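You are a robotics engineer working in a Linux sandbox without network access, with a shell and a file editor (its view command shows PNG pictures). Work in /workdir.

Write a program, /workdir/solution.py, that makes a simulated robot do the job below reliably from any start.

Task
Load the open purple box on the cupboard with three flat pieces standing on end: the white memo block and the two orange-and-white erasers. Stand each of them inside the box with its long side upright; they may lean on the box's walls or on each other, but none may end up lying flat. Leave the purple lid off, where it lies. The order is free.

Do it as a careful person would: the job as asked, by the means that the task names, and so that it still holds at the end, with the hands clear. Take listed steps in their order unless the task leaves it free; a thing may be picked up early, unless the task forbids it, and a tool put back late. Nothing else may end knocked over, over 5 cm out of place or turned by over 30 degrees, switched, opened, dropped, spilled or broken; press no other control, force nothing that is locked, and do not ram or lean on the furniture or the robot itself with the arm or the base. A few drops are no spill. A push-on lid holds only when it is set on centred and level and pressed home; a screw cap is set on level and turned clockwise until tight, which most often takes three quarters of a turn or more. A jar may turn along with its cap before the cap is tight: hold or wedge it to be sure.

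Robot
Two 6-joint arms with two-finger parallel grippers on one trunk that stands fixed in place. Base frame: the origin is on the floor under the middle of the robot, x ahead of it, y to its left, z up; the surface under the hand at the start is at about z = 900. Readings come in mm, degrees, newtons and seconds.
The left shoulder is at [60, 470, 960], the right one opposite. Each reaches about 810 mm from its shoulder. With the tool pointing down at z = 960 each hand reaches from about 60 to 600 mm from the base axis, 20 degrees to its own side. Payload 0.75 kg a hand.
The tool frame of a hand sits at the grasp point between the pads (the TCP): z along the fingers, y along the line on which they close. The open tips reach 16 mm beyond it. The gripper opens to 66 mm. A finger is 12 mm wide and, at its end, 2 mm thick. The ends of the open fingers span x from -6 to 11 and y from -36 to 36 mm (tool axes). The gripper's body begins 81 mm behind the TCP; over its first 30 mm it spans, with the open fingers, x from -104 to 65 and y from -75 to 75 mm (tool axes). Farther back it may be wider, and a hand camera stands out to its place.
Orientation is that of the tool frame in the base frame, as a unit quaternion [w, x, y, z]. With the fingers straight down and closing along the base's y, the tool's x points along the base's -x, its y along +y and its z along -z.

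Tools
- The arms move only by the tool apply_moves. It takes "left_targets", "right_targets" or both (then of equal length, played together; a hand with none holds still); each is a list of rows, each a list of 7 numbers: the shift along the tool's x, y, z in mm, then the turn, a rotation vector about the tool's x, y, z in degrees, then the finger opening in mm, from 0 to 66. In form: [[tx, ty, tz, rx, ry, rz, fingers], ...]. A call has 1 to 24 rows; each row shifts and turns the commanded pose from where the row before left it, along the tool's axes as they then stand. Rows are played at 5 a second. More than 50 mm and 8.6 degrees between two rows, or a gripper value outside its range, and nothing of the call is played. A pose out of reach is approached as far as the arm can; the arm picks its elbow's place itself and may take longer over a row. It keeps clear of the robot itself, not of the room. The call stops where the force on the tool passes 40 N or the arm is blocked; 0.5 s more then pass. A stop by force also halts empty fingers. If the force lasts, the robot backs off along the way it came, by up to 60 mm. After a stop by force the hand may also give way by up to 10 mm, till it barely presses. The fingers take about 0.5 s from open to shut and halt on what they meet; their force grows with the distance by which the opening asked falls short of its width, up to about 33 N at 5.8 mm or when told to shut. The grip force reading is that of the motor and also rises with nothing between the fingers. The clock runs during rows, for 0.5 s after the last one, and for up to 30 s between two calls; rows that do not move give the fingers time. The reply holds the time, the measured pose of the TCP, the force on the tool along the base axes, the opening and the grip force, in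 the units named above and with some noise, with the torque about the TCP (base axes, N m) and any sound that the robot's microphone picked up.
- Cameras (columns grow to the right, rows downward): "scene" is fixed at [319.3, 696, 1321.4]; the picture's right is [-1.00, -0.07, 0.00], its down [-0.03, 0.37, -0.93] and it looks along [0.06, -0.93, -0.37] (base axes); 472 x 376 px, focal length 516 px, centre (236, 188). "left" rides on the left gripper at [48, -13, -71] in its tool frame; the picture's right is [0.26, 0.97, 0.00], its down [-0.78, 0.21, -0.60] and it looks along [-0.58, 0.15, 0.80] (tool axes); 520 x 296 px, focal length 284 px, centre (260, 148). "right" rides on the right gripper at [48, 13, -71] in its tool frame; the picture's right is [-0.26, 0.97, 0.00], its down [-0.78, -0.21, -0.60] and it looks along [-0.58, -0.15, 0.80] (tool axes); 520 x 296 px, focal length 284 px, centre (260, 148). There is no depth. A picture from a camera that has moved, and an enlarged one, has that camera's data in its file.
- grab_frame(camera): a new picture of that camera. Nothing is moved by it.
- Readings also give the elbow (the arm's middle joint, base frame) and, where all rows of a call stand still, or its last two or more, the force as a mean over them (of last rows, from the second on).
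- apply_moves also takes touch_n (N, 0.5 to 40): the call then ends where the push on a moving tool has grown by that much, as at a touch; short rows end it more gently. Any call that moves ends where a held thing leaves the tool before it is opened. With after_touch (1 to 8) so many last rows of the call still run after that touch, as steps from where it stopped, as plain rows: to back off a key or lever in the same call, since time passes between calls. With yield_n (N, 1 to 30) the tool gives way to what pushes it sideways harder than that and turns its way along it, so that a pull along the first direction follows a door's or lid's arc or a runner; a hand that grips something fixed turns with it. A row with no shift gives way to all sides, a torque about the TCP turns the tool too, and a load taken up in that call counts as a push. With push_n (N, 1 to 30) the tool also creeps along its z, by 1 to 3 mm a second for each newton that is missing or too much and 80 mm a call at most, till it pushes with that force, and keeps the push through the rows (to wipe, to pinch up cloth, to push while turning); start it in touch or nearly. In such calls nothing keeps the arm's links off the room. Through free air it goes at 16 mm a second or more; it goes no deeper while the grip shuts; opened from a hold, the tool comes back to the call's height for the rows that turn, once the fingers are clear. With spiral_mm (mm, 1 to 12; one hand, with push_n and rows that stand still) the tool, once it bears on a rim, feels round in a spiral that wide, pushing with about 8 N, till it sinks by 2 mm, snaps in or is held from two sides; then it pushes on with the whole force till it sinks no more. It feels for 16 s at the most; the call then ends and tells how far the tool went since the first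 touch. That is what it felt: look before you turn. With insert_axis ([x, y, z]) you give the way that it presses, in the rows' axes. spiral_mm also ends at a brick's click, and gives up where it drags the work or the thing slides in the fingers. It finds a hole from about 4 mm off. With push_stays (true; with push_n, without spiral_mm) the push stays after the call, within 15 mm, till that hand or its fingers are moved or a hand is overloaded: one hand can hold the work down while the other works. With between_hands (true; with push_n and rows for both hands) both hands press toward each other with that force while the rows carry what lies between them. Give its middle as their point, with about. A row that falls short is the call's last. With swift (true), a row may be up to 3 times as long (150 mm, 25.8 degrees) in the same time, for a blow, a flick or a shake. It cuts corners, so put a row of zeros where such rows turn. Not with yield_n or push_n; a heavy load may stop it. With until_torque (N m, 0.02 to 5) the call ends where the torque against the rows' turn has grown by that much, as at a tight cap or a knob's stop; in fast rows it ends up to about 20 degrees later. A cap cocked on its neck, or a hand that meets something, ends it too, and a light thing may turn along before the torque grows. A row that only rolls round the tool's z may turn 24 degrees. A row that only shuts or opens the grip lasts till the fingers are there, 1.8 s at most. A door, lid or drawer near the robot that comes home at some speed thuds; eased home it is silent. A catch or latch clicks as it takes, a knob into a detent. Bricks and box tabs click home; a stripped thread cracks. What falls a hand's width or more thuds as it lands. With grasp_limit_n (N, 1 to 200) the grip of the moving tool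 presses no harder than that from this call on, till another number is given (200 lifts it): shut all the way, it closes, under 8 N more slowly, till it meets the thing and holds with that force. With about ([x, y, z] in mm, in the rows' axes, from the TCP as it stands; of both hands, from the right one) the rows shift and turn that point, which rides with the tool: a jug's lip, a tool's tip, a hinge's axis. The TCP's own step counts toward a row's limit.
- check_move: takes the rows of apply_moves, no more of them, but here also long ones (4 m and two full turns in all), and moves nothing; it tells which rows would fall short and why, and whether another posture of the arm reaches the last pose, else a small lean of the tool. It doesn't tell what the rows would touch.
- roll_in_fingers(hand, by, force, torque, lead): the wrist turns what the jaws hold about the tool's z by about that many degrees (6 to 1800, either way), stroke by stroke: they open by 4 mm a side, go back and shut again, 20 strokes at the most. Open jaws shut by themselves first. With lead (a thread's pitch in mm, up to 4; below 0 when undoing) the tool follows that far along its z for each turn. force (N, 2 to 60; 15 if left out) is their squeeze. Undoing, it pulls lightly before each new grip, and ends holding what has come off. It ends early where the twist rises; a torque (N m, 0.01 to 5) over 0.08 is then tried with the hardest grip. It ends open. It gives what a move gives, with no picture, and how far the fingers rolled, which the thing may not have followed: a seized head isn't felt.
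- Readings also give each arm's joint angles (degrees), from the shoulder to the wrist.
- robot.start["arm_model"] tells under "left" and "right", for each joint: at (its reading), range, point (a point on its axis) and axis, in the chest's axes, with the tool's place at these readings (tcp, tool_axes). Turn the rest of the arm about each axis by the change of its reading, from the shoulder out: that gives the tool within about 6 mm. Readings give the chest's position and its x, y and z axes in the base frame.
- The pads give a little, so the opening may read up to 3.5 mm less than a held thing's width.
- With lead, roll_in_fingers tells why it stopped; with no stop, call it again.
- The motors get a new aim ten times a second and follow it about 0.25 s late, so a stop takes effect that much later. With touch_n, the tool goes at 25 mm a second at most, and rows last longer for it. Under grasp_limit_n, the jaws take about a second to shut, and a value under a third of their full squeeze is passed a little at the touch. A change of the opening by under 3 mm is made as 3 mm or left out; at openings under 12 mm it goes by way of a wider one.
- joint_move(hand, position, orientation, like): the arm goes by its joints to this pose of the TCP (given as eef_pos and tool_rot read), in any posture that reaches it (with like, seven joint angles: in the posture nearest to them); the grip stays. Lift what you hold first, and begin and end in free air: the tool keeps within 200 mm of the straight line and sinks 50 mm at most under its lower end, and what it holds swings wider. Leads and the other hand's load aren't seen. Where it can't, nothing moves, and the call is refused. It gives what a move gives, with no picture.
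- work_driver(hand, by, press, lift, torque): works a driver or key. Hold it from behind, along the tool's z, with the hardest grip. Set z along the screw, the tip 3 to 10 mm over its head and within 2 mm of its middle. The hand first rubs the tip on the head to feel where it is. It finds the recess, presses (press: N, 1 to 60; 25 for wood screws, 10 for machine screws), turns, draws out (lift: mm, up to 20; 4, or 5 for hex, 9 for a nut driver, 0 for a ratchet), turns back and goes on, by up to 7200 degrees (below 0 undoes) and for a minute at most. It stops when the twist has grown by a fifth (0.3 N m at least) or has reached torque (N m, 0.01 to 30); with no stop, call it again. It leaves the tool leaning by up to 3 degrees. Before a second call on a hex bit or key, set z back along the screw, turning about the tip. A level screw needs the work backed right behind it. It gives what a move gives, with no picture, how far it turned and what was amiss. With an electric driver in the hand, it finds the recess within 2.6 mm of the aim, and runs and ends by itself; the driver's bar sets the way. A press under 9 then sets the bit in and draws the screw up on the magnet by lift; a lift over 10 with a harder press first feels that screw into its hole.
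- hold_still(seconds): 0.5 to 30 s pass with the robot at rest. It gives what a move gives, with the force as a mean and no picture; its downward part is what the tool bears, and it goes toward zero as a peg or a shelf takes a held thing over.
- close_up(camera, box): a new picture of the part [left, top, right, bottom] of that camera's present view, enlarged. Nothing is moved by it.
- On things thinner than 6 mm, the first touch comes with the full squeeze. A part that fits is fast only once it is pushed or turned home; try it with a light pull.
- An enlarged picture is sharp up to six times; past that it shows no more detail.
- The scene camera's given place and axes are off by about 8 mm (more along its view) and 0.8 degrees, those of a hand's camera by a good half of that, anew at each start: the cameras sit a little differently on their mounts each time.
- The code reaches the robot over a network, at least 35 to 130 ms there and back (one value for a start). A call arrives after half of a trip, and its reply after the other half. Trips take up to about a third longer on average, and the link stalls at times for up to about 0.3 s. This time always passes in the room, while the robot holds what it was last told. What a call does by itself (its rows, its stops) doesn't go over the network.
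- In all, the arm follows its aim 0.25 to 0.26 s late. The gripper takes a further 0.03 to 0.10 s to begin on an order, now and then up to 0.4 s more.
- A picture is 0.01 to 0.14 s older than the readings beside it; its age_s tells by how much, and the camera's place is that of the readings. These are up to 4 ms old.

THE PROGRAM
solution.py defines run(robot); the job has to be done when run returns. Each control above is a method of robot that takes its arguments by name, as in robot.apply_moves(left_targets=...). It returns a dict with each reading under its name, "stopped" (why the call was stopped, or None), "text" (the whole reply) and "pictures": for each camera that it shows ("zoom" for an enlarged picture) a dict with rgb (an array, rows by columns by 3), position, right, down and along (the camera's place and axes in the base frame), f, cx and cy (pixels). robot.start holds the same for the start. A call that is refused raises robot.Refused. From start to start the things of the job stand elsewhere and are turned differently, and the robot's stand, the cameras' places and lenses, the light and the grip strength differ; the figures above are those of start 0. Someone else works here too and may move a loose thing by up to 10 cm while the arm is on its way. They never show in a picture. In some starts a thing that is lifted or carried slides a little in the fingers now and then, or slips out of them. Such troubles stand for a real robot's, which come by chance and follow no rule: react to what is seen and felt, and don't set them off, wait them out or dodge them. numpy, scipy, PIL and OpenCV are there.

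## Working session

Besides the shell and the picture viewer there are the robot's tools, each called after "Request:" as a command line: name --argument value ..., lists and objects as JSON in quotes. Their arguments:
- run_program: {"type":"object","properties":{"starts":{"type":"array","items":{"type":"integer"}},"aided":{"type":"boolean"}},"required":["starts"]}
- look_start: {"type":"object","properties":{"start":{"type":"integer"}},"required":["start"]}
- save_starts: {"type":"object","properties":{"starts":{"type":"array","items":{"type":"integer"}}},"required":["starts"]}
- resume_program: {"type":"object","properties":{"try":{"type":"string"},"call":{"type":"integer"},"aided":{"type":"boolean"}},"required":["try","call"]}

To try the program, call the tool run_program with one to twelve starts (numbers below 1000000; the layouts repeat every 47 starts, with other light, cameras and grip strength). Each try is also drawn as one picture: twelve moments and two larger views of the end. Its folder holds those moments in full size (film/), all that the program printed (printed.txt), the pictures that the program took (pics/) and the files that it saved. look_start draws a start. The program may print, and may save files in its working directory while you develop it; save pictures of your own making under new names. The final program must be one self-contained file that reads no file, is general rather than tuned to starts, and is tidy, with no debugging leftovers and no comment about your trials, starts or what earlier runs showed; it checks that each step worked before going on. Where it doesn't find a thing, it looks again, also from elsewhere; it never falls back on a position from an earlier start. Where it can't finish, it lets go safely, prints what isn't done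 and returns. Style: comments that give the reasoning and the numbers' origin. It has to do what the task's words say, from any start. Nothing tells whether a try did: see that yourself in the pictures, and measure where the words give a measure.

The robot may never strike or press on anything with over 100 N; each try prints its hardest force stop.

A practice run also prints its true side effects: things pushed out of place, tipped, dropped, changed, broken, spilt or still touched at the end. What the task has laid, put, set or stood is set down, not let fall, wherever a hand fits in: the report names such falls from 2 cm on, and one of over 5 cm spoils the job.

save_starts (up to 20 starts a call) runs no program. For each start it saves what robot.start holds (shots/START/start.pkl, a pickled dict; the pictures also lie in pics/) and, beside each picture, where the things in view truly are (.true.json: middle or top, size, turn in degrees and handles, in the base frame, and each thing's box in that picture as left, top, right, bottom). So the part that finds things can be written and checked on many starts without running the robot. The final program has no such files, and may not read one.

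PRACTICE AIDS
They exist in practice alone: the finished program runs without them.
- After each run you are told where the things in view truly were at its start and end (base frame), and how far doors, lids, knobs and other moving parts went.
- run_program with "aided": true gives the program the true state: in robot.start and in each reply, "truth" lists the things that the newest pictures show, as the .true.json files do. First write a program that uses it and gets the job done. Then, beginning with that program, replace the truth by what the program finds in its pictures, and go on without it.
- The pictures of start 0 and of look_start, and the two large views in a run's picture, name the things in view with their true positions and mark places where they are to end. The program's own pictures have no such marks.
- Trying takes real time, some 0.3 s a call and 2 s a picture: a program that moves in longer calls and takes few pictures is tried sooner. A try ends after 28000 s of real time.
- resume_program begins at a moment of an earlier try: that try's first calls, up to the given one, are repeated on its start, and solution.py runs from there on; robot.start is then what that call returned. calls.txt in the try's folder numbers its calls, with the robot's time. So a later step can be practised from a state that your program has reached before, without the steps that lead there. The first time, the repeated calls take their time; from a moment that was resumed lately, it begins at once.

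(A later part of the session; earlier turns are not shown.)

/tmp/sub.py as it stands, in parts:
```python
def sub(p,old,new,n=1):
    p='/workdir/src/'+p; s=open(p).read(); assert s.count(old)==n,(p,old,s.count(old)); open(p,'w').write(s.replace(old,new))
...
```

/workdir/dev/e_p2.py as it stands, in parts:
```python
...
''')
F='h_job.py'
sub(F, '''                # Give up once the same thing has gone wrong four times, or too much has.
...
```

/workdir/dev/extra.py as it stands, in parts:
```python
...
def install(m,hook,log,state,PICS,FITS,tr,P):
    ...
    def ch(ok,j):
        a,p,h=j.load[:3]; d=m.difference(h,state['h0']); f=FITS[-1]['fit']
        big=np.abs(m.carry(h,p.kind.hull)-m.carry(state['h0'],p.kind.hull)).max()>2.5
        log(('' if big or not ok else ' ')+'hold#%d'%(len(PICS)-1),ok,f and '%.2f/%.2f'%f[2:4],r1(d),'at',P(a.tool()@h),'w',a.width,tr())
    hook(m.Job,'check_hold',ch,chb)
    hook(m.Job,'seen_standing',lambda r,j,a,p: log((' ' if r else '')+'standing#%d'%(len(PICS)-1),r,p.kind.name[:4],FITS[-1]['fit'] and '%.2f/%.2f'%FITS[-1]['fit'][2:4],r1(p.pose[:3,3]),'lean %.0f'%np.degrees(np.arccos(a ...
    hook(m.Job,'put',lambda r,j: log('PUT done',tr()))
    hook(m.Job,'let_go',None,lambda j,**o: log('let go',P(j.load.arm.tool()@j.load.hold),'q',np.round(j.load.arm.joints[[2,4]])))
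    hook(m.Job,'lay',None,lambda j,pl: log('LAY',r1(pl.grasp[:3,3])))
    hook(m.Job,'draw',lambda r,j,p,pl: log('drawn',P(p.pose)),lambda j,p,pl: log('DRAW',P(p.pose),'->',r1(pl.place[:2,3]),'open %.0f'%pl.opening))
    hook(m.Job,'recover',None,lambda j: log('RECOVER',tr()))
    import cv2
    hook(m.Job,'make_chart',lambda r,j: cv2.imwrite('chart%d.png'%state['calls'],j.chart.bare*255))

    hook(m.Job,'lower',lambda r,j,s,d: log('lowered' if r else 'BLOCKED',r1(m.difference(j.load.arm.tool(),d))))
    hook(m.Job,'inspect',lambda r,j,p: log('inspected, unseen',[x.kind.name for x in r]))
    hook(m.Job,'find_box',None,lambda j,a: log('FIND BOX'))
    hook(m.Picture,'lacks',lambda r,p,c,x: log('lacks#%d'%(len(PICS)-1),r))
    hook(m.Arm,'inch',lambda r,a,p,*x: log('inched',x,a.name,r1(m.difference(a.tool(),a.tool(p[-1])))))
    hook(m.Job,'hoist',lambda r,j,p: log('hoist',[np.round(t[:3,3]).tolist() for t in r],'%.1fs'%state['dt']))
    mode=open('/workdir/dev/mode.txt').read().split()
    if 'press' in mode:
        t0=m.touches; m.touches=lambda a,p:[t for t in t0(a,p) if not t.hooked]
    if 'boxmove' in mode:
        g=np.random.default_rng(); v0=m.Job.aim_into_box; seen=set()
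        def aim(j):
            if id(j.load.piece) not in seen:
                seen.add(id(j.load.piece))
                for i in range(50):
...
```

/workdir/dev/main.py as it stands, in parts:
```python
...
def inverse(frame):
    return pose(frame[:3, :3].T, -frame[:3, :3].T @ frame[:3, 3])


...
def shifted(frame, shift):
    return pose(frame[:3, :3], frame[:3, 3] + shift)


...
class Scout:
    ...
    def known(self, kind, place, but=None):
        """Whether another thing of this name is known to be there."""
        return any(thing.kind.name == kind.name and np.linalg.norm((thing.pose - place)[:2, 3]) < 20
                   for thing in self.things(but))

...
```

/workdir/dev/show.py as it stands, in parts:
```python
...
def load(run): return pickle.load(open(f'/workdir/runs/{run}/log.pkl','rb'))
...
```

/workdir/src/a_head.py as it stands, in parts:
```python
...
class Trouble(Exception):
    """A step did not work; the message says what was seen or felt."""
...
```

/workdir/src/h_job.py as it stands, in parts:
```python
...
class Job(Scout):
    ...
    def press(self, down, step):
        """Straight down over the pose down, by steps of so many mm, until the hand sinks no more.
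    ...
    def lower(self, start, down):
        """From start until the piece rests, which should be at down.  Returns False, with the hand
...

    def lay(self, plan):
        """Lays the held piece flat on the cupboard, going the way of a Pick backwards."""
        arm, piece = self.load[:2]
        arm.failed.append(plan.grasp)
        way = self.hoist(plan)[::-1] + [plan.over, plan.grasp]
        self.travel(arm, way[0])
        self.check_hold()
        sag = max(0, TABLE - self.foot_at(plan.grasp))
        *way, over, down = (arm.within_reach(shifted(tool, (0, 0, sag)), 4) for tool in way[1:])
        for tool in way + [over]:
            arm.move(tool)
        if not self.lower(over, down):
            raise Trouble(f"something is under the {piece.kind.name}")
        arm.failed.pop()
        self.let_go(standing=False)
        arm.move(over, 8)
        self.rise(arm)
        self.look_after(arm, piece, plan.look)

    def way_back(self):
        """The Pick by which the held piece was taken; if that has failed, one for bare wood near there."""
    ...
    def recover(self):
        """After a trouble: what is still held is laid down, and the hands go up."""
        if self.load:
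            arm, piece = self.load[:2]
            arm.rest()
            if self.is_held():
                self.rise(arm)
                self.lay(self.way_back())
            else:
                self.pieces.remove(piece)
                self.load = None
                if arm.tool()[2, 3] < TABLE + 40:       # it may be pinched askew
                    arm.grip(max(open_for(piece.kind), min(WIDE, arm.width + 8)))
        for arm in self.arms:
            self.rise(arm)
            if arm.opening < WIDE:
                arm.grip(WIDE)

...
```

```bash
cd /workdir && echo > dev/mode.txt; grep -c FAKE runs/070_start12*/log.txt; grep -vE "^(left_|right_|chest|time_s)" runs/070_start1240/log.txt | awk -F'[][ ]' '$2>=100 && $2<=260' | cut -c1-210 | head -120
```

```text
runs/070_start1226/log.txt:4
runs/070_start1240/log.txt:0
[100 112]   jump left [ 449.7  208.7 1163.2] q [-49.  -3.  90.  47.  62. 117.] dq [-0.2  0.3 -0.1 -0.   0.2  0.1]
[103 115]   jump left [ 451.3   56.8 1154.8] q [-61.  25.  53.  49.  77. 116.] dq [-0.   1.   0.1 -0.2  0.  -0.2]
[106 117]   jump left [ 408.4   76.9 1155.2] q [-58.  31.  31.  26. 103. 129.] dq [-0.1  1.4 -0.7 -0.   0.6  0.2]
[109 119]   jump left [ 420.2  208.8 1164.5] q [-45.   4.  70.  22.  86. 135.] dq [-0.1  0.3 -0.3 -0.1  0.2  0.3]
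[112 122]   jump left [ 420.4  289.8 1164.4] q [-38. -12.  92.  26.  70. 138.] dq [ 0.1  0.2 -0.1 -0.1  0.1  0.3]
[115 125]   jump left [ 268.9  380.5 1165.7] q [-23. -22.  91.   1. 112.  -5.] dq [ 0.1 -0.1 -0.  -0.1  0.2  0.2]
[117 128]   jump right [ 448.5 -210.8 1163.8] q [  48.   -4.   90.  -42.   60. -121.] dq [ 0.1 -0.2  0.3  0.1  0.2 -0.1]
[120 131]   jump right [ 449.5  -60.1 1165.9] q [  61.   23.   54.  -44.   75. -119.] dq [-0.  -0.4  0.4  0.1 -0.4  0.4]
[123 133]   jump right [ 405.   -82.  1165.4] q [  57.   28.   34.  -21.  100. -132.] dq [-0.1 -0.1  0.   0.6 -0.2 -0.2]
[126 135]   jump right [ 418.2 -210.5 1164.5] q [  44.    3.   71.  -17.   84. -138.] dq [-0.1 -0.5  0.7  0.5 -0.3 -0.1]
[129 138]   jump right [ 418.9 -292.  1165.1] q [  37.  -13.   92.  -21.   68. -141.] dq [-0.1 -0.4  0.4 -0.1 -0.1 -0.4]
[130 138]  make_way False 1s
[130 138] PICK eraser right -1 32.5 cost 5.1
[132 151]   jump right [ 332.3 -180.6  987. ] q [ 52.  -9. 120. -14.  39.  32.] dq [ 0.1 -0.2  0.4  0.4 -0.2  0.4]
[133 153]   grip right 38.0 38.0 0.0
[135 153]  seen#51 right eraser 0.92/1.00 spot 1 dc 4.5 [ 389.7 -147.8  906.1] yaw -149.5 tilt 0.3 d [-0.1  0.1  0.3]
[136 155]   move right [ 363.5 -163.4  937.8] err [-1.6 -1.9 -0.3  0.   0.1 -0.2] q [ 50.   1. 119. -16.  30.  33.] F [-7.4, -8.9, 1.3]
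[136 155]   settle right [-1.6 -1.9 -0.3  0.   0.1 -0.2]
[138 155]  seen#53 right eraser 0.98/1.00 spot 1 dc 1.3 [ 390. -148.  906.] yaw -149.5 tilt 0.3 d [ 0.3 -0.2 -0.1]
[139 158]   move right [ 367.4 -161.4  919.9] err [-1.4 -2.1 -1.2 -0.3  0.3 -0. ] q [ 49.   3. 120. -18.  27.  35.] F [-2.1, 1.5, 11.5]
[140 159]   move right [ 365.5 -163.7  924.9] err [-1.   2.3  2.3  0.6  0.   0.2] q [ 50.   2. 120. -17.  27.  34.] F [-0.4, 0.0, -9.5]
[141 160]   move right [ 367.4 -161.4  919.9] err [0.7 0.7 0.3 0.  0.2 0.1] q [ 49.   4. 120. -18.  27.  34.] F [-8.4, -9.3, 1.2]
[141 160]   settle right [0.7 0.7 0.3 0.  0.2 0.1]
[143 160]  seen#55 right eraser 0.92/1.00 spot 1 dc 2.6 [ 389.9 -148.3  905.9] yaw -149.2 tilt 0.4 d [-0.1 -0.4 -0.1]
[144 162]   grip right 0 21.0 26.4
[146 162]  hold#57 True 0.96/0.73 [-0.3  0.1  0.3  0.2  0.  -0.1] at [ 391.8 -147.5  906.4] yaw -149.5 tilt 0.3 w 21.0 m[402,85,907] t0; e[513,149,906] t0; e[386,-143,907] t0;
[147 164]   move right [ 363.8 -164.   937.6] err [-0.4  1.4  0.6  0.6  0.1 -0.2] q [ 49.   1. 119. -15.  30.  32.] F [0.2, -1.3, -9.7]
[147 164] hoist [[364.0, -164.0, 958.0], [424.0, -164.0, 958.0], [424.0, -164.0, 1038.0]] 0.0s
[148 165]   move right [ 363.8 -164.   957.6] err [-0.9  0.1 -0.9 -0.1  0.1 -0.1] q [ 50.  -1. 117. -14.  34.  30.] F [1.0, -0.5, -10.3]
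[149 167]   move right [ 423.8 -164.   957.6] err [-0.2 -0.2  0.1 -0.3  0.2  0.1] q [ 42.   6. 108.  -7.  34.  17.] F [-10.9, -8.4, -3.7]
[150 170] STOP time_s: 169.6
[150 170]   text stopped in row 7 (right hand): the held thing left the tool; the commanded pose is now the measured one
[150 170] TROUBLE in send the right arm stopped in row 7 (right hand): the held thing left the tool; the commanded pose is now the measured one
[150 170] RECOVER m[402,85,907] t0; e[513,149,906] t0; e[446,-113,911] t90;
[152 172]   move right [ 423.2 -164.9 1060. ] err [ 0.8  0.4  9.7  1.  -1.3  0.2] q [42.  1. 94. -4. 52. 13.] F [-0.4, 0.8, -9.8]
[153 174]   grip right 66.0 66.0 0.1
[155 177]   jump right [ 450.9 -209.3 1158.1] q [  49.   -3.   90.  -42.   59. -121.] dq [-0.   0.5  0.5 -0.1 -0.1  0.2]
[158 177]  seen#60 right eraser 0.75/1.00 spot 5 dc 19.7 [ 452.3 -120.8  912.2] yaw 83.4 tilt 2.0 d [-2.3 -1.7  1.2]
[158 177]  make_way False 1s
[158 177] PICK eraser right 1 30.0 cost 4.6
[160 192]   jump right [ 442.6 -182.5  988.7] q [ 27.  12.  94.  31.  58. -68.] dq [-0.1 -0.   0.5 -0.1 -0.3  0.5]
[161 194]   grip right 27.6 27.0 0.0
[163 194]  seen#62 right eraser 0.74/1.00 spot 5 dc 4.4 [ 452.5 -119.6  911. ] yaw 83.7 tilt 0.6 d [ 0.3  1.2 -1.2]
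[164 196]   move right [ 449.2 -149.3  947.5] err [-1.2  0.   0.1  0.1 -0.3 -0.4] q [ 30.  18.  92.  33.  53. -69.] F [-14.5, -8.8, -0.4]
[164 196]   settle right [-1.2  0.   0.1  0.1 -0.3 -0.4]
[166 196]  seen#64 right eraser 0.82/1.00 spot 5 dc 4.3 [ 452.2 -119.6  910.7] yaw 83.5 tilt 0.7 d [-0.3  0.  -0.3]
[167 199]   move right [ 449.3 -145.2  919.2] err [-1.9 -2.4 -0.3 -0.3  0.3  0.3] q [ 30.  21.  94.  35.  50. -72.] F [2.8, -0.1, 10.5]
[168 200]   move right [ 446.7 -146.8  924.2] err [-0.3 -1.2 -5.2 -0.1  0.8 -0.9] q [ 30.  21.  94.  35.  50. -71.] F [14.7, 7.7, -2.6]
[169 201]   move right [ 449.3 -145.2  919.2] err [ 0.4 -0.6 -0.3 -0.1  0.2 -0. ] q [ 30.  21.  94.  35.  50. -72.] F [-15.1, -8.8, -0.7]
[169 201]   settle right [ 0.4 -0.6 -0.3 -0.1  0.2 -0. ]
[171 201]  seen#66 right eraser 0.76/1.00 spot 5 dc 3.2 [ 451.9 -119.8  910.8] yaw 83.1 tilt 0.6 d [-0.3 -0.2  0.1]
[172 203]   grip right 0 10.5 23.9
[174 203]  hold#68 True 0.78/0.76 [ 0.9  0.1 -0.5  0.   0.1 -0.1] at [ 452.4 -119.9  911.1] yaw 83.6 tilt 0.5 w 10.5 m[402,85,907] t0; e[513,149,906] t0; e[447,-112,911] t90;
[175 205]   move right [ 448.3 -149.4  947.3] err [ 0.3 -1.2 -4.6 -0.7  0.3  0.4] q [ 30.  19.  92.  33.  54. -69.] F [-0.7, 0.6, -9.9]
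[175 205] hoist [[448.0, -149.0, 1047.0]] 0.0s
[176 208]   move right [ 448.3 -149.4 1047.3] err [ 0.7 -2.7  0.4 -0.3 -0.3 -0.4] q [ 30.  14.  78.  29.  69. -59.] F [-1.2, 0.5, -8.1]
[178 208] hold#70 False 0.28/0.60 [0. 0. 0. 0. 0. 0.] at [ 452.1 -127.2 1039.3] yaw 82.8 tilt 0.5 w 10.5 m[402,85,907] t0; e[513,149,906] t0; e[447,-121,1022] t90;
[178 208] TROUBLE in pick the eraser does not sit in the fingers as it was taken
[178 208] RECOVER m[402,85,907] t0; e[513,149,906] t0; e[447,-121,1022] t90;
[180 211]   move right [ 449.2 -152.2 1060. ] err [-0.2  0.4  0.2  0.3 -0.1  0. ] q [ 30.  14.  77.  29.  71. -59.] F [-0.7, 0.0, -9.7]
[180 211] LAY [ 488.8 -145.3  919.8]
[180 211] hoist [[488.0, -149.0, 1048.0]] 0.0s
[181 212]   swing right [ 487.5 -149.2 1049.2] q [ 28.  22.  66.  29.  74. -59.] dq [ 0.1 -0.2  0.1 -0.2  0.   0.1]
[183 212] hold#72 False 0.40/0.35 [0. 0. 0. 0. 0. 0.] at [ 490.4 -124.2 1040.8] yaw 83.2 tilt 0.3 w 10.5 m[402,85,907] t0; e[513,149,906] t0; e[485,-117,1023] t90;
[184 216]   move right [ 488.3 -149.3  947.8] err [-3.  -2.6 -5.2 -0.4  1.   0.1] q [ 28.  25.  82.  32.  59. -68.] F [4.8, 2.1, 5.3]
[185 217]   move right [ 488.5 -148.   938.8] err [-0.  -0.7  1.5  0.  -0.1  0.1] q [ 28.  26.  82.  33.  57. -69.] F [-4.7, -2.6, 5.9]
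[186 218]   move right [ 488.7 -146.7  929.8] err [ 2.5  0.3  4.7  0.3 -0.6  0.2] q [ 28.  26.  82.  33.  56. -70.] F [3.5, 0.5, 9.8]
[187 219]   move right [ 486.  -148.2  934.8] err [ 1.   0.2  0.2 -0.1 -0.   0. ] q [ 28.  26.  83.  33.  57. -69.] F [18.0, 8.5, -2.3]
[188 220]   move right [ 488.7 -146.7  929.8] err [ 2.9  1.2  4.8  0.1 -0.6  0.2] q [ 28.  27.  82.  33.  56. -69.] F [-12.2, -7.6, 1.9]
[189 222]   move right [ 486.  -148.2  934.8] err [ 2.5  0.5  0.   0.  -0.4 -0.2] q [ 28.  26.  83.  33.  56. -69.] F [17.7, 10.0, -1.6]
[190 223]   move right [ 488.7 -146.7  929.8] err [ 3.7  2.   4.8  0.5 -1.  -0.1] q [ 28.  26.  82.  33.  56. -70.] F [-16.0, -8.5, 1.0]
[191 224]   move right [ 486.  -148.2  934.8] err [-1.1 -0.9  0.3 -0.1  0.1 -0.2] q [ 28.  25.  83.  33.  56. -69.] F [18.1, 9.7, -1.5]
[192 225]   move right [ 488.7 -146.7  929.8] err [ 2.4  2.   4.8  0.6 -0.9 -0.1] q [ 28.  26.  82.  33.  55. -70.] F [-15.7, -8.9, 3.5]
[192 225]   settle right [ 2.4  2.   4.8  0.6 -0.9 -0.1]
[193 227]   move right [ 488.8 -145.3  928.6] err [ 2.9  1.2  5.9  0.7 -0.6  0.1] q [ 28.  27.  82.  33.  56. -70.] F [-13.3, -6.7, 4.8]
[194 228]   move right [ 488.8 -145.3  924.5] err [ 4.4  2.6  9.4  1.4 -0.7 -0.8] q [ 28.  27.  82.  34.  55. -70.] F [7.2, 1.8, 16.4]
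[196 228] hold#74 False 0.27/0.43 [0. 0. 0. 0. 0. 0.] at [ 496.6 -117.6  926.1] yaw 82.3 tilt 1.6 w 10.5 m[402,85,907] t0; e[513,149,906] t0; e[491,-110,911] t90;
[197 230]   move right [ 488.3 -149.3  947.8] err [ 0.8  1.1  0.3  0.2 -0.3  0.2] q [ 28.  25.  81.  32.  58. -69.] F [-1.5, 0.9, -9.3]
[197 230] BLOCKED [ 0.3 -2.9 28.3  0.2 -0.3  0.2]
[197 230] TROUBLE in lay something is under the eraser
[197 230] RECOVER m[402,85,907] t0; e[513,149,906] t0; e[486,-116,924] t90;
[199 234]   move right [ 489.5 -148.3 1060. ] err [ 0.7 -0.3 -4.6 -0.2  0.7 -0.2] q [ 28.  23.  63.  29.  76. -59.] F [-19.8, -8.8, -9.4]
[199 234] LAY [ 477.1 -117.   919.8]
[199 234] hoist [[477.0, -121.0, 1048.0]] 0.0s
[200 235]   swing right [ 478.1 -121.3 1041.7] q [ 31.  24.  65.  27.  73. -56.] dq [-0.   0.3  0.6 -0.2 -0.7 -0.2]
[202 235] hold#76 False 0.75/0.36 [0. 0. 0. 0. 0. 0.] at [ 481.1  -96.3 1033.1] yaw 83.0 tilt 0.4 w 10.5 m[402,85,907] t0; e[513,149,906] t0; e[475,-89,1015] t90;
[203 238]   move right [ 476.6 -121.   947.8] err [ 0.5  1.2 -3.4 -0.4  0.4  0.2] q [ 31.  27.  79.  31.  58. -64.] F [3.3, 2.8, 5.4]
[204 239]   move right [ 476.8 -119.7  938.8] err [ 0.1  0.3  1.1  0.   0.4 -0.2] q [ 31.  27.  80.  32.  56. -64.] F [19.0, 10.1, 0.3]
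[205 240]   move right [ 476.9 -118.5  929.8] err [ 0.6  0.6  5.2  0.7 -0.2 -0.1] q [ 31.  27.  81.  32.  55. -66.] F [3.9, 2.2, 8.6]
[205 240]   settle right [ 0.6  0.6  5.2  0.7 -0.2 -0.1]
[206 242]   move right [ 477.1 -117.   929. ] err [ 2.9  1.   6.   0.6 -0.5 -0.3] q [ 32.  27.  80.  32.  55. -65.] F [-15.3, -9.5, -0.1]
[207 243]   move right [ 477.1 -117.   925. ] err [ 3.7  1.7  9.3  1.1 -1.2 -0.4] q [ 32.  27.  81.  33.  53. -66.] F [14.5, 7.8, 16.0]
[209 243] hold#78 False 0.24/0.42 [0. 0. 0. 0. 0. 0.] at [484.  -90.2 926.4] yaw 82.8 tilt 1.7 w 10.5 m[402,85,907] t0; e[513,149,906] t0; e[478,-83,911] t91;
[210 245]   move right [ 476.6 -121.   947.8] err [ 0.1 -0.8 -0.5  0.3  0.3 -0.3] q [ 31.  26.  80.  32.  57. -64.] F [-0.6, -0.2, -9.2]
[210 245] BLOCKED [-0.4 -4.8 27.5  0.3  0.3 -0.3]
[210 245] TROUBLE in lay something is under the eraser
[210 245] RECOVER m[402,85,907] t0; e[513,149,906] t0; e[473,-90,923] t89;
[212 249]   move right [ 477.1 -121.9 1060. ] err [ 0.8 -1.8  0.1 -0.1 -0.3 -0.2] q [ 31.  23.  63.  27.  75. -55.] F [-19.2, -10.8, -9.0]
[212 249] LAY [ 448.8 -105.3  919.8]
[212 249] hoist [[448.0, -109.0, 1048.0]] 0.0s
[213 250]   swing right [ 447.8 -109.9 1048.2] q [ 34.  19.  71.  27.  70. -54.] dq [ 0.  -0.2  0.1 -0.1  0.   0. ]
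[215 250] hold#80 False 0.31/0.30 [0. 0. 0. 0. 0. 0.] at [ 450.7  -84.9 1039.7] yaw 83.2 tilt 0.2 w 10.5 m[402,85,907] t0; e[513,149,906] t0; e[444,-78,1023] t90;
[216 253]   move right [ 448.3 -109.3  947.8] err [-0.8  2.1 -0.1  0.2  0.1 -0. ] q [ 35.  23.  85.  31.  54. -62.] F [3.3, 1.3, 6.1]
[217 254]   move right [ 448.5 -108.   938.8] err [-0.4  0.5  0.4  0.   0.1  0.2] q [ 35.  23.  86.  31.  53. -63.] F [2.7, 2.7, 7.2]
[218 256]   move right [ 448.7 -106.7  929.8] err [ 0.6  0.7  4.9  0.4 -0.3 -0. ] q [ 35.  24.  86.  32.  52. -64.] F [3.5, 0.5, 9.3]
[218 256]   settle right [ 0.6  0.7  4.9  0.4 -0.3 -0. ]
[219 257]   move right [ 448.8 -105.3  928.7] err [ 0.9 -0.2  5.8  0.7 -0.4 -0.3] q [ 35.  24.  87.  32.  51. -64.] F [0.5, -2.4, 11.4]
[220 259]   move right [ 448.8 -105.3  924.5] err [ 1.9  1.1 10.1  1.1 -0.8 -0.3] q [ 35.  24.  87.  33.  51. -64.] F [3.9, 0.9, 12.9]
[222 259] hold#82 False 0.21/0.36 [0. 0. 0. 0. 0. 0.] at [453.8 -79.1 926.6] yaw 82.8 tilt 1.4 w 10.5 m[402,85,907] t0; e[513,149,906] t0; e[448,-73,911] t90;
[223 261]   move right [ 448.3 -109.3  947.8] err [-0.8  1.2  1.   0.1  0.1  0.1] q [ 35.  23.  85.  31.  54. -62.] F [-2.1, -0.4, -8.9]
[223 261] BLOCKED [-1.3 -2.7 29.   0.1  0.1  0.1]
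[223 261] TROUBLE in lay something is under the eraser
[223 261] RECOVER m[402,85,907] t0; e[513,149,906] t0; e[444,-77,924] t89;
[225 265]   move right [ 448.1 -108.  1060. ] err [ 1.1 -0.9  0.2 -0.1  0.1 -0.4] q [ 34.  20.  68.  27.  72. -52.] F [-13.7, -9.8, -8.5]
[225 265] LAY [ 420.5 -117.   919.8]
[225 265] hoist [[420.0, -121.0, 968.0], [440.0, -121.0, 968.0], [440.0, -121.0, 1048.0]] 0.0s
[226 266]   swing right [ 439.9 -120.6 1045.3] q [ 34.  17.  75.  27.  69. -55.] dq [ 0.   0.2  0.1  0.2 -0.1 -0.3]
[228 266] hold#84 False 0.19/0.37 [0. 0. 0. 0. 0. 0.] at [ 442.7  -95.6 1036.8] yaw 83.4 tilt 0.2 w 10.5 m[402,85,907] t0; e[513,149,906] t0; e[436,-89,1021] t89;
[229 268]   move right [ 440.1 -121.   967.8] err [ 0.5 -0.3  0.6 -0.  -0.1  0.1] q [ 34.  19.  87.  30.  56. -62.] F [3.3, 2.9, 6.2]
[230 270]   move right [ 420.1 -121.   967.8] err [-0.1 -2.5 -0.4 -0.1 -0.   0.4] q [ 35.  16.  92.  31.  54. -62.] F [16.4, 9.7, 0.5]
```

View /workdir/runs/070_start1240/film.png

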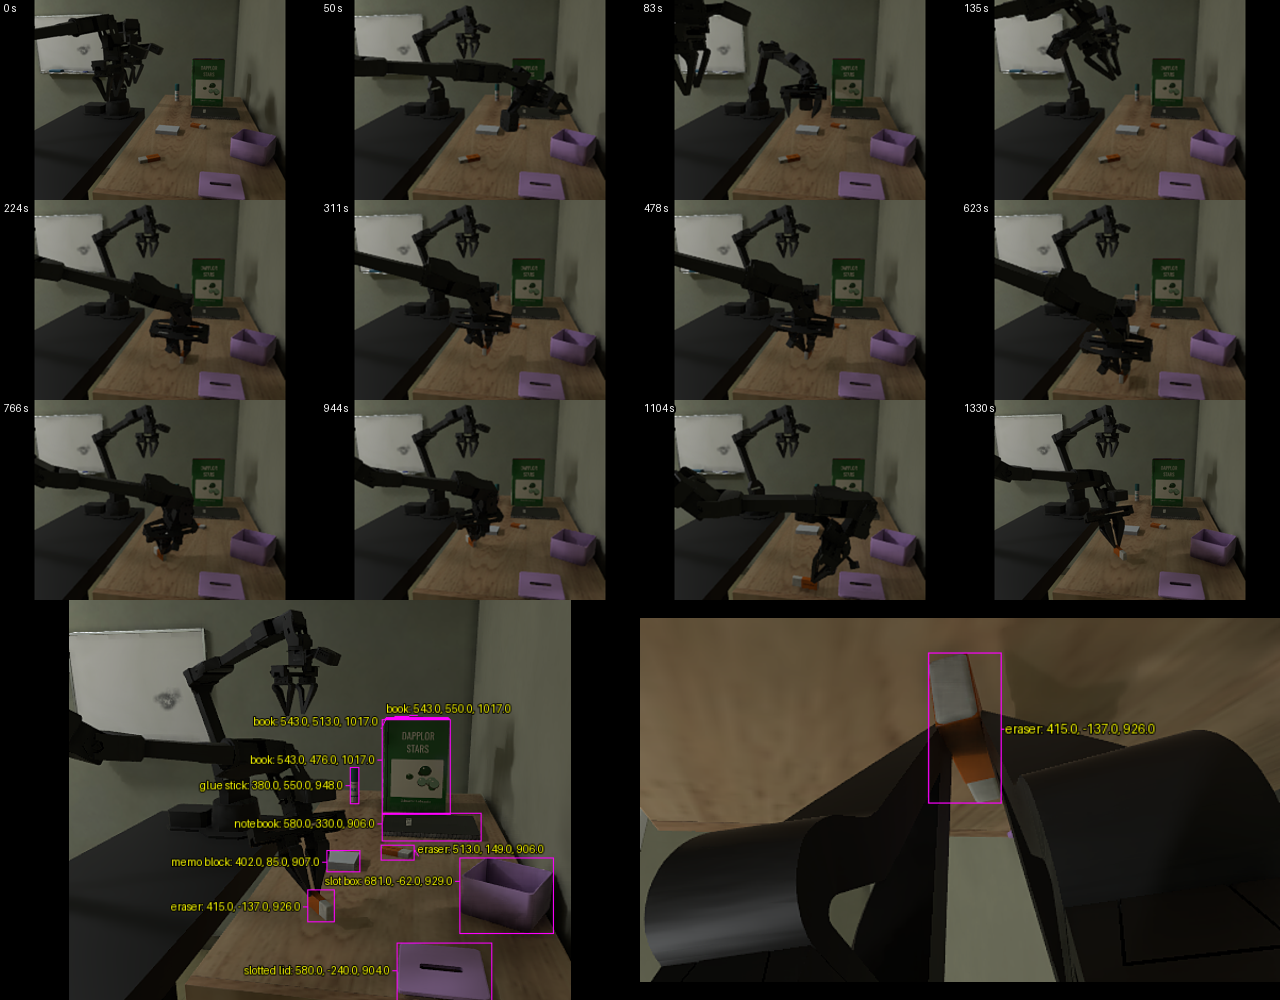

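```bash
cd /workdir && python3 - <<'E'
import sys
sys.path.insert(0,'/workdir/dev')
from sub import *
sub('h_job.py','''    def lay(self, plan):
        """Lays the held piece flat on the cupboard, going the way of a Pick backwards."""
''','''    def lay(self, plan, anyhow=False):
        """Lays the held piece flat on the cupboard, going the way of a Pick backwards.  With anyhow it
        is let go wherever it comes to rest, since it may hang lower in the fingers than is known."""
''')
sub('h_job.py','''        if not self.lower(over, down):
            raise Trouble(f"something is under the {piece.kind.name}")
        arm.failed.pop()
''','''        if not self.lower(over, down):
            if not anyhow:
                raise Trouble(f"something is under the {piece.kind.name}")
            self.press(down, 10)
        arm.failed.pop()
''')
sub('h_job.py','''                self.lay(self.way_back())
''','''                self.lay(self.way_back(), anyhow=True)
''')
E
sed -i "s/hook(m.Job,'lay',None,lambda j,pl: log/hook(m.Job,'lay',None,lambda j,pl,**k: log/" dev/extra.py; ./build.sh; grep -A6 "FAKE" runs/070_start1226/log.txt | cut -c1-150 | head -50; cat src/a_head.py | head -40
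```

```text
[164 192] FAKE GRIP STOP 30.0
[166 195]   grip left 30.0 29.9 0.1
[167 197]   move left [ 645.9   26.1 1000.1] err [-1.5 -0.4 -0.1 -0.3  0.3  0. ] q [-38.  50.  41.   7.  33. 171.] F [-24.0, 19.7, -5.1]
[168 198]   move left [ 636.    32.9 1028.9] err [-0.1  1.6  2.7  0.4 -0.4  0.2] q [-38.  45.  43.   8.  35. 171.] F [25.3, -20.4, 2.7]
[169 200]   move left [ 584.1   68.6 1048.9] err [ 1.6 -1.7  1.5  0.3 -0.8  0.2] q [-39.  29.  68.  12.  26. 167.] F [19.1, -14.1, 3.9]
[170 202]   grip left 66.0 65.9 0.1
[172 202]  seen#65 left box 1.00/1.00 spot 0 dc 1.1 [640.9   7.6 928.9] yaw 45.7 tilt 0.3 d [ 0.1 -0.3 -0.6]
--
[218 264] FAKE GRIP STOP 30.0
[220 267]   grip left 30.0 30.0 0.1
[221 269]   move left [ 624.3    0.9 1014.1] err [  1.1  -1.  -11.2   0.6   0.6  -0.7] q [ -34.   57.   26.  -28.   48. -146.] F [-25.4, 15.9, -4.7]
[222 270]   move left [ 618.1   11.2 1027.7] err [ 0.7 -2.8 -8.8  0.   0.8 -0.7] q [ -34.   52.   33.  -30.   46. -144.] F [31.1, -20.4, 3.2]
[223 272]   move left [ 585.9   65.4 1047.7] err [ 2.1  1.3 -7.5  0.6  0.8 -0.3] q [ -31.   34.   62.  -39.   39. -131.] F [23.6, -13.7, 2.6]
[224 274]   grip left 66.0 66.0 0.2
[226 274]  seen#88 left box 1.00/0.91 spot 0 dc 0.1 [640.6   7.1 929.2] yaw 45.7 tilt 0.0 d [-0.3 -0.8 -0.1]
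--
[244 293] FAKE GRIP STOP 0.0
[246 296]   grip left 0 57.0 26.2
[248 296]  hold#98 True 0.98/0.81 [ 1.7  0.1 -0.3 -0.   0.4 -0.3] at [703.3 161.6 942.4] yaw 147.5 tilt 2.1 w 57.0 m[701,161,942] t2; e[659,16,935] t9
[249 297]   move left [670.9 181.6 940.4] err [ -0.7  -0.5 -14.7   0.5   1.5   0.1] q [-24.  50.  44.  -5.  54.   9.] F [-3.7, 1.9, 1.8]
[249 297] hoist [[671.0, 182.0, 960.0], [611.0, 182.0, 960.0], [611.0, 182.0, 1040.0]] 0.0s
[250 299]   move left [670.9 181.6 960.4] err [ 3.5 -0.9 -0.6 -0.  -0.1 -0.2] q [-24.  49.  39.  -5.  58.   9.] F [2.1, -1.2, -7.4]
[251 300]   move left [610.9 181.6 960.4] err [ 1.3 -1.3 -1.9  0.1 -0.3 -0. ] q [-27.  33.  68.  -3.  45.   6.] F [22.7, -11.2, 0.6]
--
[274 327] FAKE GRIP STOP 66.0
[276 330]   grip left 66.0 66.0 0.0
[277 332]   move left [ 623.7   24.2 1015.4] err [-0.2 -0.5  3.4  0.5 -0.8 -0.1] q [ -37.   48.   38.   -7.   42. -170.] F [-26.3, 17.9, -6.1]
[278 333]   move left [ 615.1   32.6 1045.9] err [-0.8 -2.2 -3.9  0.5  0.4 -0. ] q [ -37.   45.   39.   -8.   46. -171.] F [26.5, -20.6, 4.0]
[279 335]   move left [ 570.    76.6 1065.9] err [-1.4 -0.2 -3.3  0.6  0.3 -0. ] q [ -36.   27.   66.  -11.   36. -166.] F [19.7, -15.2, 4.0]
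[280 336]   grip left 66.0 66.0 0.1
[282 336]  seen#111 left box 0.96/0.79 spot 0 dc 10.7 [642.2   6.1 928.9] yaw 45.9 tilt 0.6 d [ 0.1  0.  -0.8]
"""Stand the memo block and the two erasers on end in the open purple box.

A piece that lies flat is pinched across its width near one end, with the hand leaning towards
the other end.  Rolled over by half a turn and leant a little further, the same grasp holds the
piece upright, and the fingers stay above the box's rim while it is set down.  Where no arm can
do that in one go, the piece is first laid elsewhere or drawn nearer with the fingertips; where
the box itself bars the way to it, the box is slid aside and back.

The joint readings are off by some degrees, so each arm is first calibrated by looking at the box
from several postures, and every grasp and placing is aimed from a fresh, close picture.

Lengths are in mm and angles in degrees.  A pose is a 4 x 4 matrix, in the base frame unless its
name or description says otherwise.
"""
import copy
import functools
import itertools
from collections import namedtuple

import cv2
import numpy as np
from scipy.spatial.transform import Rotation

TABLE = 900.0           # height of the cupboard's top, from the robot's description
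AREA = np.array([(250, -400), (800, 450)])      # corners of what the arms can reach at that height
DEG = np.pi / 180


class Trouble(Exception):
    """A step did not work; the message says what was seen or felt."""


class Overload(Trouble):
    """A move was stopped by the force reading."""


# ----------------------------------------------------------------------------------- geometry

def rot_y(angle):
    c, s = np.cos(angle * DEG), np.sin(angle * DEG)
```

Request:
run_program --starts '[1240,1222,1223,1224,1225,1227,1228,1229,1230,1231,1232,1233]' --aided true

```text
start 1240: the program ran to its end; ended at 614 s after 521 calls; force stops 2, the hardest at 40 N; side effects: none; picture: runs/071_start1240/film.png
truly, at the start (base frame, mm): memo block middle [402.0, 85.0, 907.0], turned -93.0 degrees; slot box top [681.0, -62.0, 904.0], turned 61.0 degrees; eraser middle [513.0, 149.0, 906.0], turned -23.0 degrees; eraser middle [385.0, -143.0, 906.0], turned -149.0 degrees; slotted lid middle [580.0, -240.0, 904.0], turned 0.0 degrees; notebook middle [580.0, 330.0, 906.0], turned 90.0 degrees; slot box middle [681.0, -62.0, 929.0], turned 61.0 degrees
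truly, at the end (base frame, mm): memo block middle [671.0, -75.0, 945.0], turned 141.0 degrees; slot box top [681.0, -62.0, 904.0], turned 61.0 degrees; eraser middle [694.0, -73.0, 935.0], turned -46.0 degrees; eraser middle [711.0, -62.0, 935.0], turned -46.0 degrees; glue stick middle [380.0, 550.0, 948.0], turned 0.0 degrees; book middle [543.0, 476.0, 1017.0], turned -90.0 degrees; book middle [543.0, 513.0, 1017.0], turned -90.0 degrees; book middle [543.0, 550.0, 1017.0], turned -90.0 degrees; notebook middle [580.0, 330.0, 906.0], turned 90.0 degrees; slotted lid middle [580.0, -240.0, 904.0], turned 0.0 degrees
Trouble: the eraser is no longer where it was.
All three pieces were stood in the box. The last look did not show one eraser.
done t 614.0 calls 521

start 1222: the program ran to its end; ended at 472 s after 405 calls; force stops 0; side effects: none; picture: runs/071_start1222/film.png
truly, at the start (base frame, mm): memo block middle [479.0, 24.0, 907.0], turned 42.0 degrees; eraser middle [353.0, 144.0, 906.0], turned 24.0 degrees; eraser middle [429.0, -72.0, 906.0], turned 106.0 degrees; slot box middle [540.0, -116.0, 929.0], turned 82.0 degrees; slotted lid middle [580.0, -240.0, 904.0], turned 0.0 degrees; notebook middle [580.0, 330.0, 906.0], turned 90.0 degrees; book middle [543.0, 476.0, 1017.0], turned -90.0 degrees
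truly, at the end (base frame, mm): memo block middle [527.0, -107.0, 945.0], turned -124.0 degrees; slot box top [542.0, -118.0, 904.0], turned 82.0 degrees; eraser middle [564.0, -84.0, 935.0], turned -123.0 degrees; eraser middle [577.0, -133.0, 935.0], turned 57.0 degrees; notebook middle [580.0, 330.0, 906.0], turned 90.0 degrees; slotted lid middle [580.0, -240.0, 904.0], turned 0.0 degrees
truly, parts that move: right cupboard door slides from 0 (shut) to 335 (open) mm: 0 at the start, 0 to 0 on the way, 0 at the end
All three pieces were stood in the box.
done t 471.7 calls 405

start 1223: the program ran to its end; ended at 529 s after 438 calls; force stops 0; side effects: none; picture: runs/071_start1223/film.png
truly, at the start (base frame, mm): memo block middle [627.0, 185.0, 907.0], turned 126.0 degrees; eraser middle [310.0, 53.0, 906.0], turned 89.0 degrees; eraser middle [455.0, -31.0, 906.0], turned 36.0 degrees; glue stick middle [380.0, 600.0, 948.0], turned 0.0 degrees; book middle [543.0, 600.0, 1017.0], turned -90.0 degrees; book middle [543.0, 563.0, 1017.0], turned -90.0 degrees; book middle [543.0, 526.0, 1017.0], turned -90.0 degrees; slotted lid middle [580.0, -190.0, 904.0], turned 0.0 degrees; slot box middle [621.0, -45.0, 929.0], turned -141.0 degrees
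truly, at the end (base frame, mm): memo block middle [614.0, -50.0, 945.0], turned -51.0 degrees; eraser middle [654.0, -28.0, 935.0], turned 178.0 degrees; eraser middle [643.0, -53.0, 935.0], turned 178.0 degrees; glue stick middle [380.0, 600.0, 948.0], turned 0.0 degrees; book middle [543.0, 526.0, 1017.0], turned -90.0 degrees; book middle [543.0, 563.0, 1017.0], turned -90.0 degrees; book middle [543.0, 600.0, 1017.0], turned -90.0 degrees; notebook middle [580.0, 380.0, 906.0], turned 90.0 degrees
Trouble: the eraser is no longer where it was.
All three pieces were stood in the box.
done t 528.6 calls 438

start 1224: the program ran to its end; ended at 584 s after 513 calls; force stops 0; side effects: none; picture: runs/071_start1224/film.png
truly, at the start (base frame, mm): memo block middle [415.0, 120.0, 907.0], turned 50.0 degrees; eraser middle [395.0, 207.0, 906.0], turned -157.0 degrees; eraser middle [381.0, -186.0, 906.0], turned -67.0 degrees; slotted lid middle [580.0, -190.0, 904.0], turned 0.0 degrees; slot box middle [634.0, -38.0, 929.0], turned 1.0 degrees; notebook middle [580.0, 380.0, 906.0], turned 90.0 degrees; book middle [543.0, 526.0, 1017.0], turned -90.0 degrees
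truly, at the end (base frame, mm): memo block middle [626.0, -39.0, 945.0], turned 101.0 degrees; eraser middle [644.0, -14.0, 935.0], turned -151.0 degrees; eraser middle [667.0, -44.0, 935.0], turned -151.0 degrees; glue stick middle [380.0, 600.0, 948.0], turned 0.0 degrees; book middle [543.0, 526.0, 1017.0], turned -90.0 degrees; book middle [543.0, 600.0, 1017.0], turned -90.0 degrees; notebook middle [580.0, 380.0, 906.0], turned 90.0 degrees; slotted lid middle [580.0, -190.0, 904.0], turned 0.0 degrees
Trouble: the left arm stopped in row 1 (left hand): the held thing left the tool; the commanded pose is now the measured one.
All three pieces were stood in the box.
done t 584.4 calls 513

start 1225: the program ran to its end; ended at 529 s after 491 calls; force stops 0; side effects: none; picture: runs/071_start1225/film.png
truly, at the start (base frame, mm): memo block middle [572.0, 106.0, 907.0], turned -72.0 degrees; eraser middle [481.0, 172.0, 906.0], turned 134.0 degrees; eraser middle [347.0, -57.0, 906.0], turned 134.0 degrees; slot box middle [576.0, -11.0, 929.0], turned 169.0 degrees; slotted lid middle [580.0, -190.0, 904.0], turned 0.0 degrees; notebook middle [580.0, 380.0, 906.0], turned 90.0 degrees; book middle [543.0, 526.0, 1017.0], turned -90.0 degrees
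truly, at the end (base frame, mm): memo block middle [579.0, -21.0, 945.0], turned 19.0 degrees; slot box top [576.0, -12.0, 904.0], turned 169.0 degrees; eraser middle [586.0, -39.0, 935.0], turned -40.0 degrees; eraser middle [577.0, 23.0, 935.0], turned 140.0 degrees
truly, parts that move: right cupboard door slides from 0 (shut) to 335 (open) mm: 0 at the start, 0 to 0 on the way, 0 at the end
All three pieces were stood in the box.
done t 528.8 calls 491

start 1227: the program ran to its end; ended at 548 s after 472 calls; force stops 0; side effects: none; picture: runs/071_start1227/film.png
truly, at the start (base frame, mm): memo block middle [625.0, 151.0, 907.0], turned -153.0 degrees; slot box top [407.0, -21.0, 904.0], turned -58.0 degrees; eraser middle [357.0, 126.0, 906.0], turned 9.0 degrees; eraser middle [349.0, -179.0, 906.0], turned -93.0 degrees; slot box middle [407.0, -21.0, 929.0], turned -58.0 degrees; slotted lid middle [580.0, -190.0, 904.0], turned 0.0 degrees; notebook middle [580.0, 380.0, 906.0], turned 90.0 degrees; book middle [543.0, 526.0, 1017.0], turned -90.0 degrees
truly, at the end (base frame, mm): memo block middle [412.0, -46.0, 945.0], turned 12.0 degrees; slot box top [407.0, -21.0, 904.0], turned -58.0 degrees; eraser middle [408.0, -63.0, 935.0], turned 119.0 degrees; eraser middle [441.0, -11.0, 935.0], turned -61.0 degrees; book middle [543.0, 526.0, 1017.0], turned -90.0 degrees; notebook middle [580.0, 380.0, 906.0], turned 90.0 degrees; slotted lid middle [580.0, -190.0, 904.0], turned 0.0 degrees
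Trouble: the eraser is no longer where it was.
Trouble: the left arm stopped in row 1 (left hand): the held thing left the tool; the commanded pose is now the measured one.
All three pieces were stood in the box. The last look did not show one eraser.
done t 547.6 calls 472

start 1228: the program ran to its end; ended at 452 s after 407 calls; force stops 0; side effects: none; picture: runs/071_start1228/film.png
truly, at the start (base frame, mm): memo block middle [613.0, 254.0, 907.0], turned 153.0 degrees; eraser middle [461.0, 275.0, 906.0], turned -37.0 degrees; eraser middle [338.0, -12.0, 906.0], turned 99.0 degrees; notebook middle [580.0, 430.0, 906.0], turned 90.0 degrees; book middle [543.0, 576.0, 1017.0], turned -90.0 degrees; slot box middle [499.0, 42.0, 929.0], turned 9.0 degrees; glue stick middle [380.0, 650.0, 948.0], turned 0.0 degrees; book middle [543.0, 613.0, 1017.0], turned -90.0 degrees; book middle [543.0, 650.0, 1017.0], turned -90.0 degrees
truly, at the end (base frame, mm): memo block middle [503.0, 20.0, 945.0], turned -171.0 degrees; slot box top [499.0, 42.0, 904.0], turned 9.0 degrees; eraser middle [523.0, 7.0, 935.0], turned 135.0 degrees; eraser middle [532.0, 58.0, 935.0], turned -45.0 degrees; glue stick middle [380.0, 650.0, 948.0], turned 0.0 degrees; book middle [543.0, 576.0, 1017.0], turned -90.0 degrees; book middle [543.0, 613.0, 1017.0], turned -90.0 degrees; notebook middle [580.0, 430.0, 906.0], turned 90.0 degrees; book middle [543.0, 650.0, 1017.0], turned -90.0 degrees
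All three pieces were stood in the box.
done t 451.7 calls 407

start 1229: the program ran to its end; ended at 635 s after 501 calls; force stops 0; side effects: none; picture: runs/071_start1229/film.png
truly, at the start (base frame, mm): memo block middle [433.0, 196.0, 907.0], turned 160.0 degrees; eraser middle [329.0, 132.0, 906.0], turned 19.0 degrees; eraser middle [362.0, 8.0, 906.0], turned -106.0 degrees; slot box middle [544.0, 50.0, 929.0], turned -63.0 degrees; slotted lid middle [580.0, -140.0, 904.0], turned 0.0 degrees; notebook middle [580.0, 430.0, 906.0], turned 90.0 degrees
truly, at the end (base frame, mm): memo block middle [556.0, 27.0, 945.0], turned -153.0 degrees; slot box top [544.0, 50.0, 904.0], turned -62.0 degrees; eraser middle [577.0, 23.0, 935.0], turned 117.0 degrees; eraser middle [546.0, 8.0, 935.0], turned 117.0 degrees; book middle [543.0, 576.0, 1017.0], turned -90.0 degrees; book middle [543.0, 613.0, 1017.0], turned -90.0 degrees; notebook middle [580.0, 430.0, 906.0], turned 90.0 degrees; book middle [543.0, 650.0, 1017.0], turned -90.0 degrees
truly, parts that move: right cupboard door slides from 0 (shut) to 335 (open) mm: 0 at the start, 0 to 0 on the way, 0 at the end
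All three pieces were stood in the box. The last look did not show one eraser.
done t 634.7 calls 501

start 1230: the program ran to its end; ended at 412 s after 381 calls; force stops 0; side effects: none; picture: runs/071_start1230/film.png
truly, at the start (base frame, mm): memo block middle [602.0, 280.0, 907.0], turned -180.0 degrees; eraser middle [402.0, 119.0, 906.0], turned -102.0 degrees; eraser middle [345.0, 78.0, 906.0], turned -53.0 degrees; glue stick middle [380.0, 700.0, 948.0], turned 0.0 degrees; book middle [543.0, 700.0, 1017.0], turned -90.0 degrees; book middle [543.0, 663.0, 1017.0], turned -90.0 degrees; book middle [543.0, 626.0, 1017.0], turned -90.0 degrees
truly, at the end (base frame, mm): memo block middle [648.0, 94.0, 945.0], turned 54.0 degrees; slot box top [641.0, 99.0, 904.0], turned 53.0 degrees; eraser middle [665.0, 71.0, 935.0], turned 131.0 degrees; eraser middle [653.0, 78.0, 935.0], turned 132.0 degrees; book middle [543.0, 626.0, 1017.0], turned -90.0 degrees; glue stick middle [380.0, 700.0, 948.0], turned 0.0 degrees; notebook middle [580.0, 480.0, 906.0], turned 90.0 degrees; book middle [543.0, 663.0, 1017.0], turned -90.0 degrees; book middle [543.0, 700.0, 1017.0], turned -90.0 degrees
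truly, parts that move: right cupboard door slides from 0 (shut) to 335 (open) mm: 0 at the start, 0 to 0 on the way, 0 at the end
All three pieces were stood in the box. The last look did not show one eraser.
done t 411.5 calls 381

start 1231: the program ran to its end; ended at 499 s after 439 calls; force stops 0; side effects: none; picture: runs/071_start1231/film.png
truly, at the start (base frame, mm): memo block middle [561.0, 195.0, 907.0], turned -107.0 degrees; eraser middle [409.0, 162.0, 906.0], turned -124.0 degrees; eraser middle [511.0, -184.0, 906.0], turned -17.0 degrees; slot box middle [560.0, 88.0, 929.0], turned -93.0 degrees; slotted lid middle [630.0, -140.0, 904.0], turned 0.0 degrees; notebook middle [630.0, 430.0, 906.0], turned 90.0 degrees
truly, at the end (base frame, mm): memo block middle [583.0, 92.0, 945.0], turned 87.0 degrees; slot box top [560.0, 88.0, 904.0], turned -93.0 degrees; eraser middle [597.0, 77.0, 935.0], turned 152.0 degrees; eraser middle [550.0, 52.0, 935.0], turned -29.0 degrees; book middle [593.0, 576.0, 1017.0], turned -90.0 degrees
All three pieces were stood in the box.
done t 499.2 calls 439

start 1232: the simulator could not run this start; take another

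start 1233: the program ran to its end; ended at 397 s after 348 calls; force stops 0; side effects: none; picture: runs/071_start1233/film.png
truly, at the start (base frame, mm): memo block middle [543.0, 164.0, 907.0], turned -100.0 degrees; eraser middle [411.0, 102.0, 906.0], turned 141.0 degrees; eraser middle [373.0, 9.0, 906.0], turned -117.0 degrees; slot box middle [561.0, -46.0, 929.0], turned 73.0 degrees; slotted lid middle [580.0, -190.0, 904.0], turned 0.0 degrees; notebook middle [580.0, 380.0, 906.0], turned 90.0 degrees; book middle [543.0, 526.0, 1017.0], turned -90.0 degrees
truly, at the end (base frame, mm): memo block middle [555.0, -44.0, 945.0], turned 68.0 degrees; eraser middle [565.0, -71.0, 935.0], turned 26.0 degrees; eraser middle [589.0, -18.0, 935.0], turned 28.0 degrees; glue stick middle [380.0, 600.0, 948.0], turned 0.0 degrees; book middle [543.0, 526.0, 1017.0], turned -90.0 degrees; book middle [543.0, 563.0, 1017.0], turned -90.0 degrees; book middle [543.0, 600.0, 1017.0], turned -90.0 degrees; notebook middle [580.0, 380.0, 906.0], turned 90.0 degrees; slotted lid middle [580.0, -190.0, 904.0], turned 0.0 degrees
Trouble: the right arm stopped in row 7 (right hand): the held thing left the tool; the commanded pose is now the measured one.
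All three pieces were stood in the box.
done t 397.2 calls 348
```

```bash
cd /workdir && cat >> dev/extra.py <<'E'
    if 'hanglow' in mode:
        p0=m.Job.pick; w0=m.Job.way_back; done=set(); c0=m.Job.check_hold; blind=[0]
        def pick(j,p,pl):
            p0(j,p,pl)
            if p.kind.name not in done:
                done.add(p.kind.name); blind[0]=1; j.load.arm.failed.append(j.load.pick.grasp); raise m.Trouble('fake hang')
            blind[0]=0
        def back(j):
            pl=w0(j); dz=(0,0,-15 if j.load.piece.kind is m.ERASER else -25)
            if not blind[0]: return pl
            j.load=j.load._replace(hold=m.inverse(m.shifted(pl.grasp,dz))@pl.grasp@j.load.hold)
            return pl._replace(grasp=m.shifted(pl.grasp,dz),over=m.shifted(pl.over,dz))
        def chk(j): return False if blind[0] and j.load.hold is not None and state.get('laying') else c0(j)
        l0=m.Job.lay
        def lay(j,pl,**k):
            state['laying']=1
            try: l0(j,pl,**k)
            finally: state['laying']=0
        m.Job.pick=pick; m.Job.way_back=back; m.Job.check_hold=chk; m.Job.lay=lay
E
echo hanglow > dev/mode.txt
```

```text
(no output)
```

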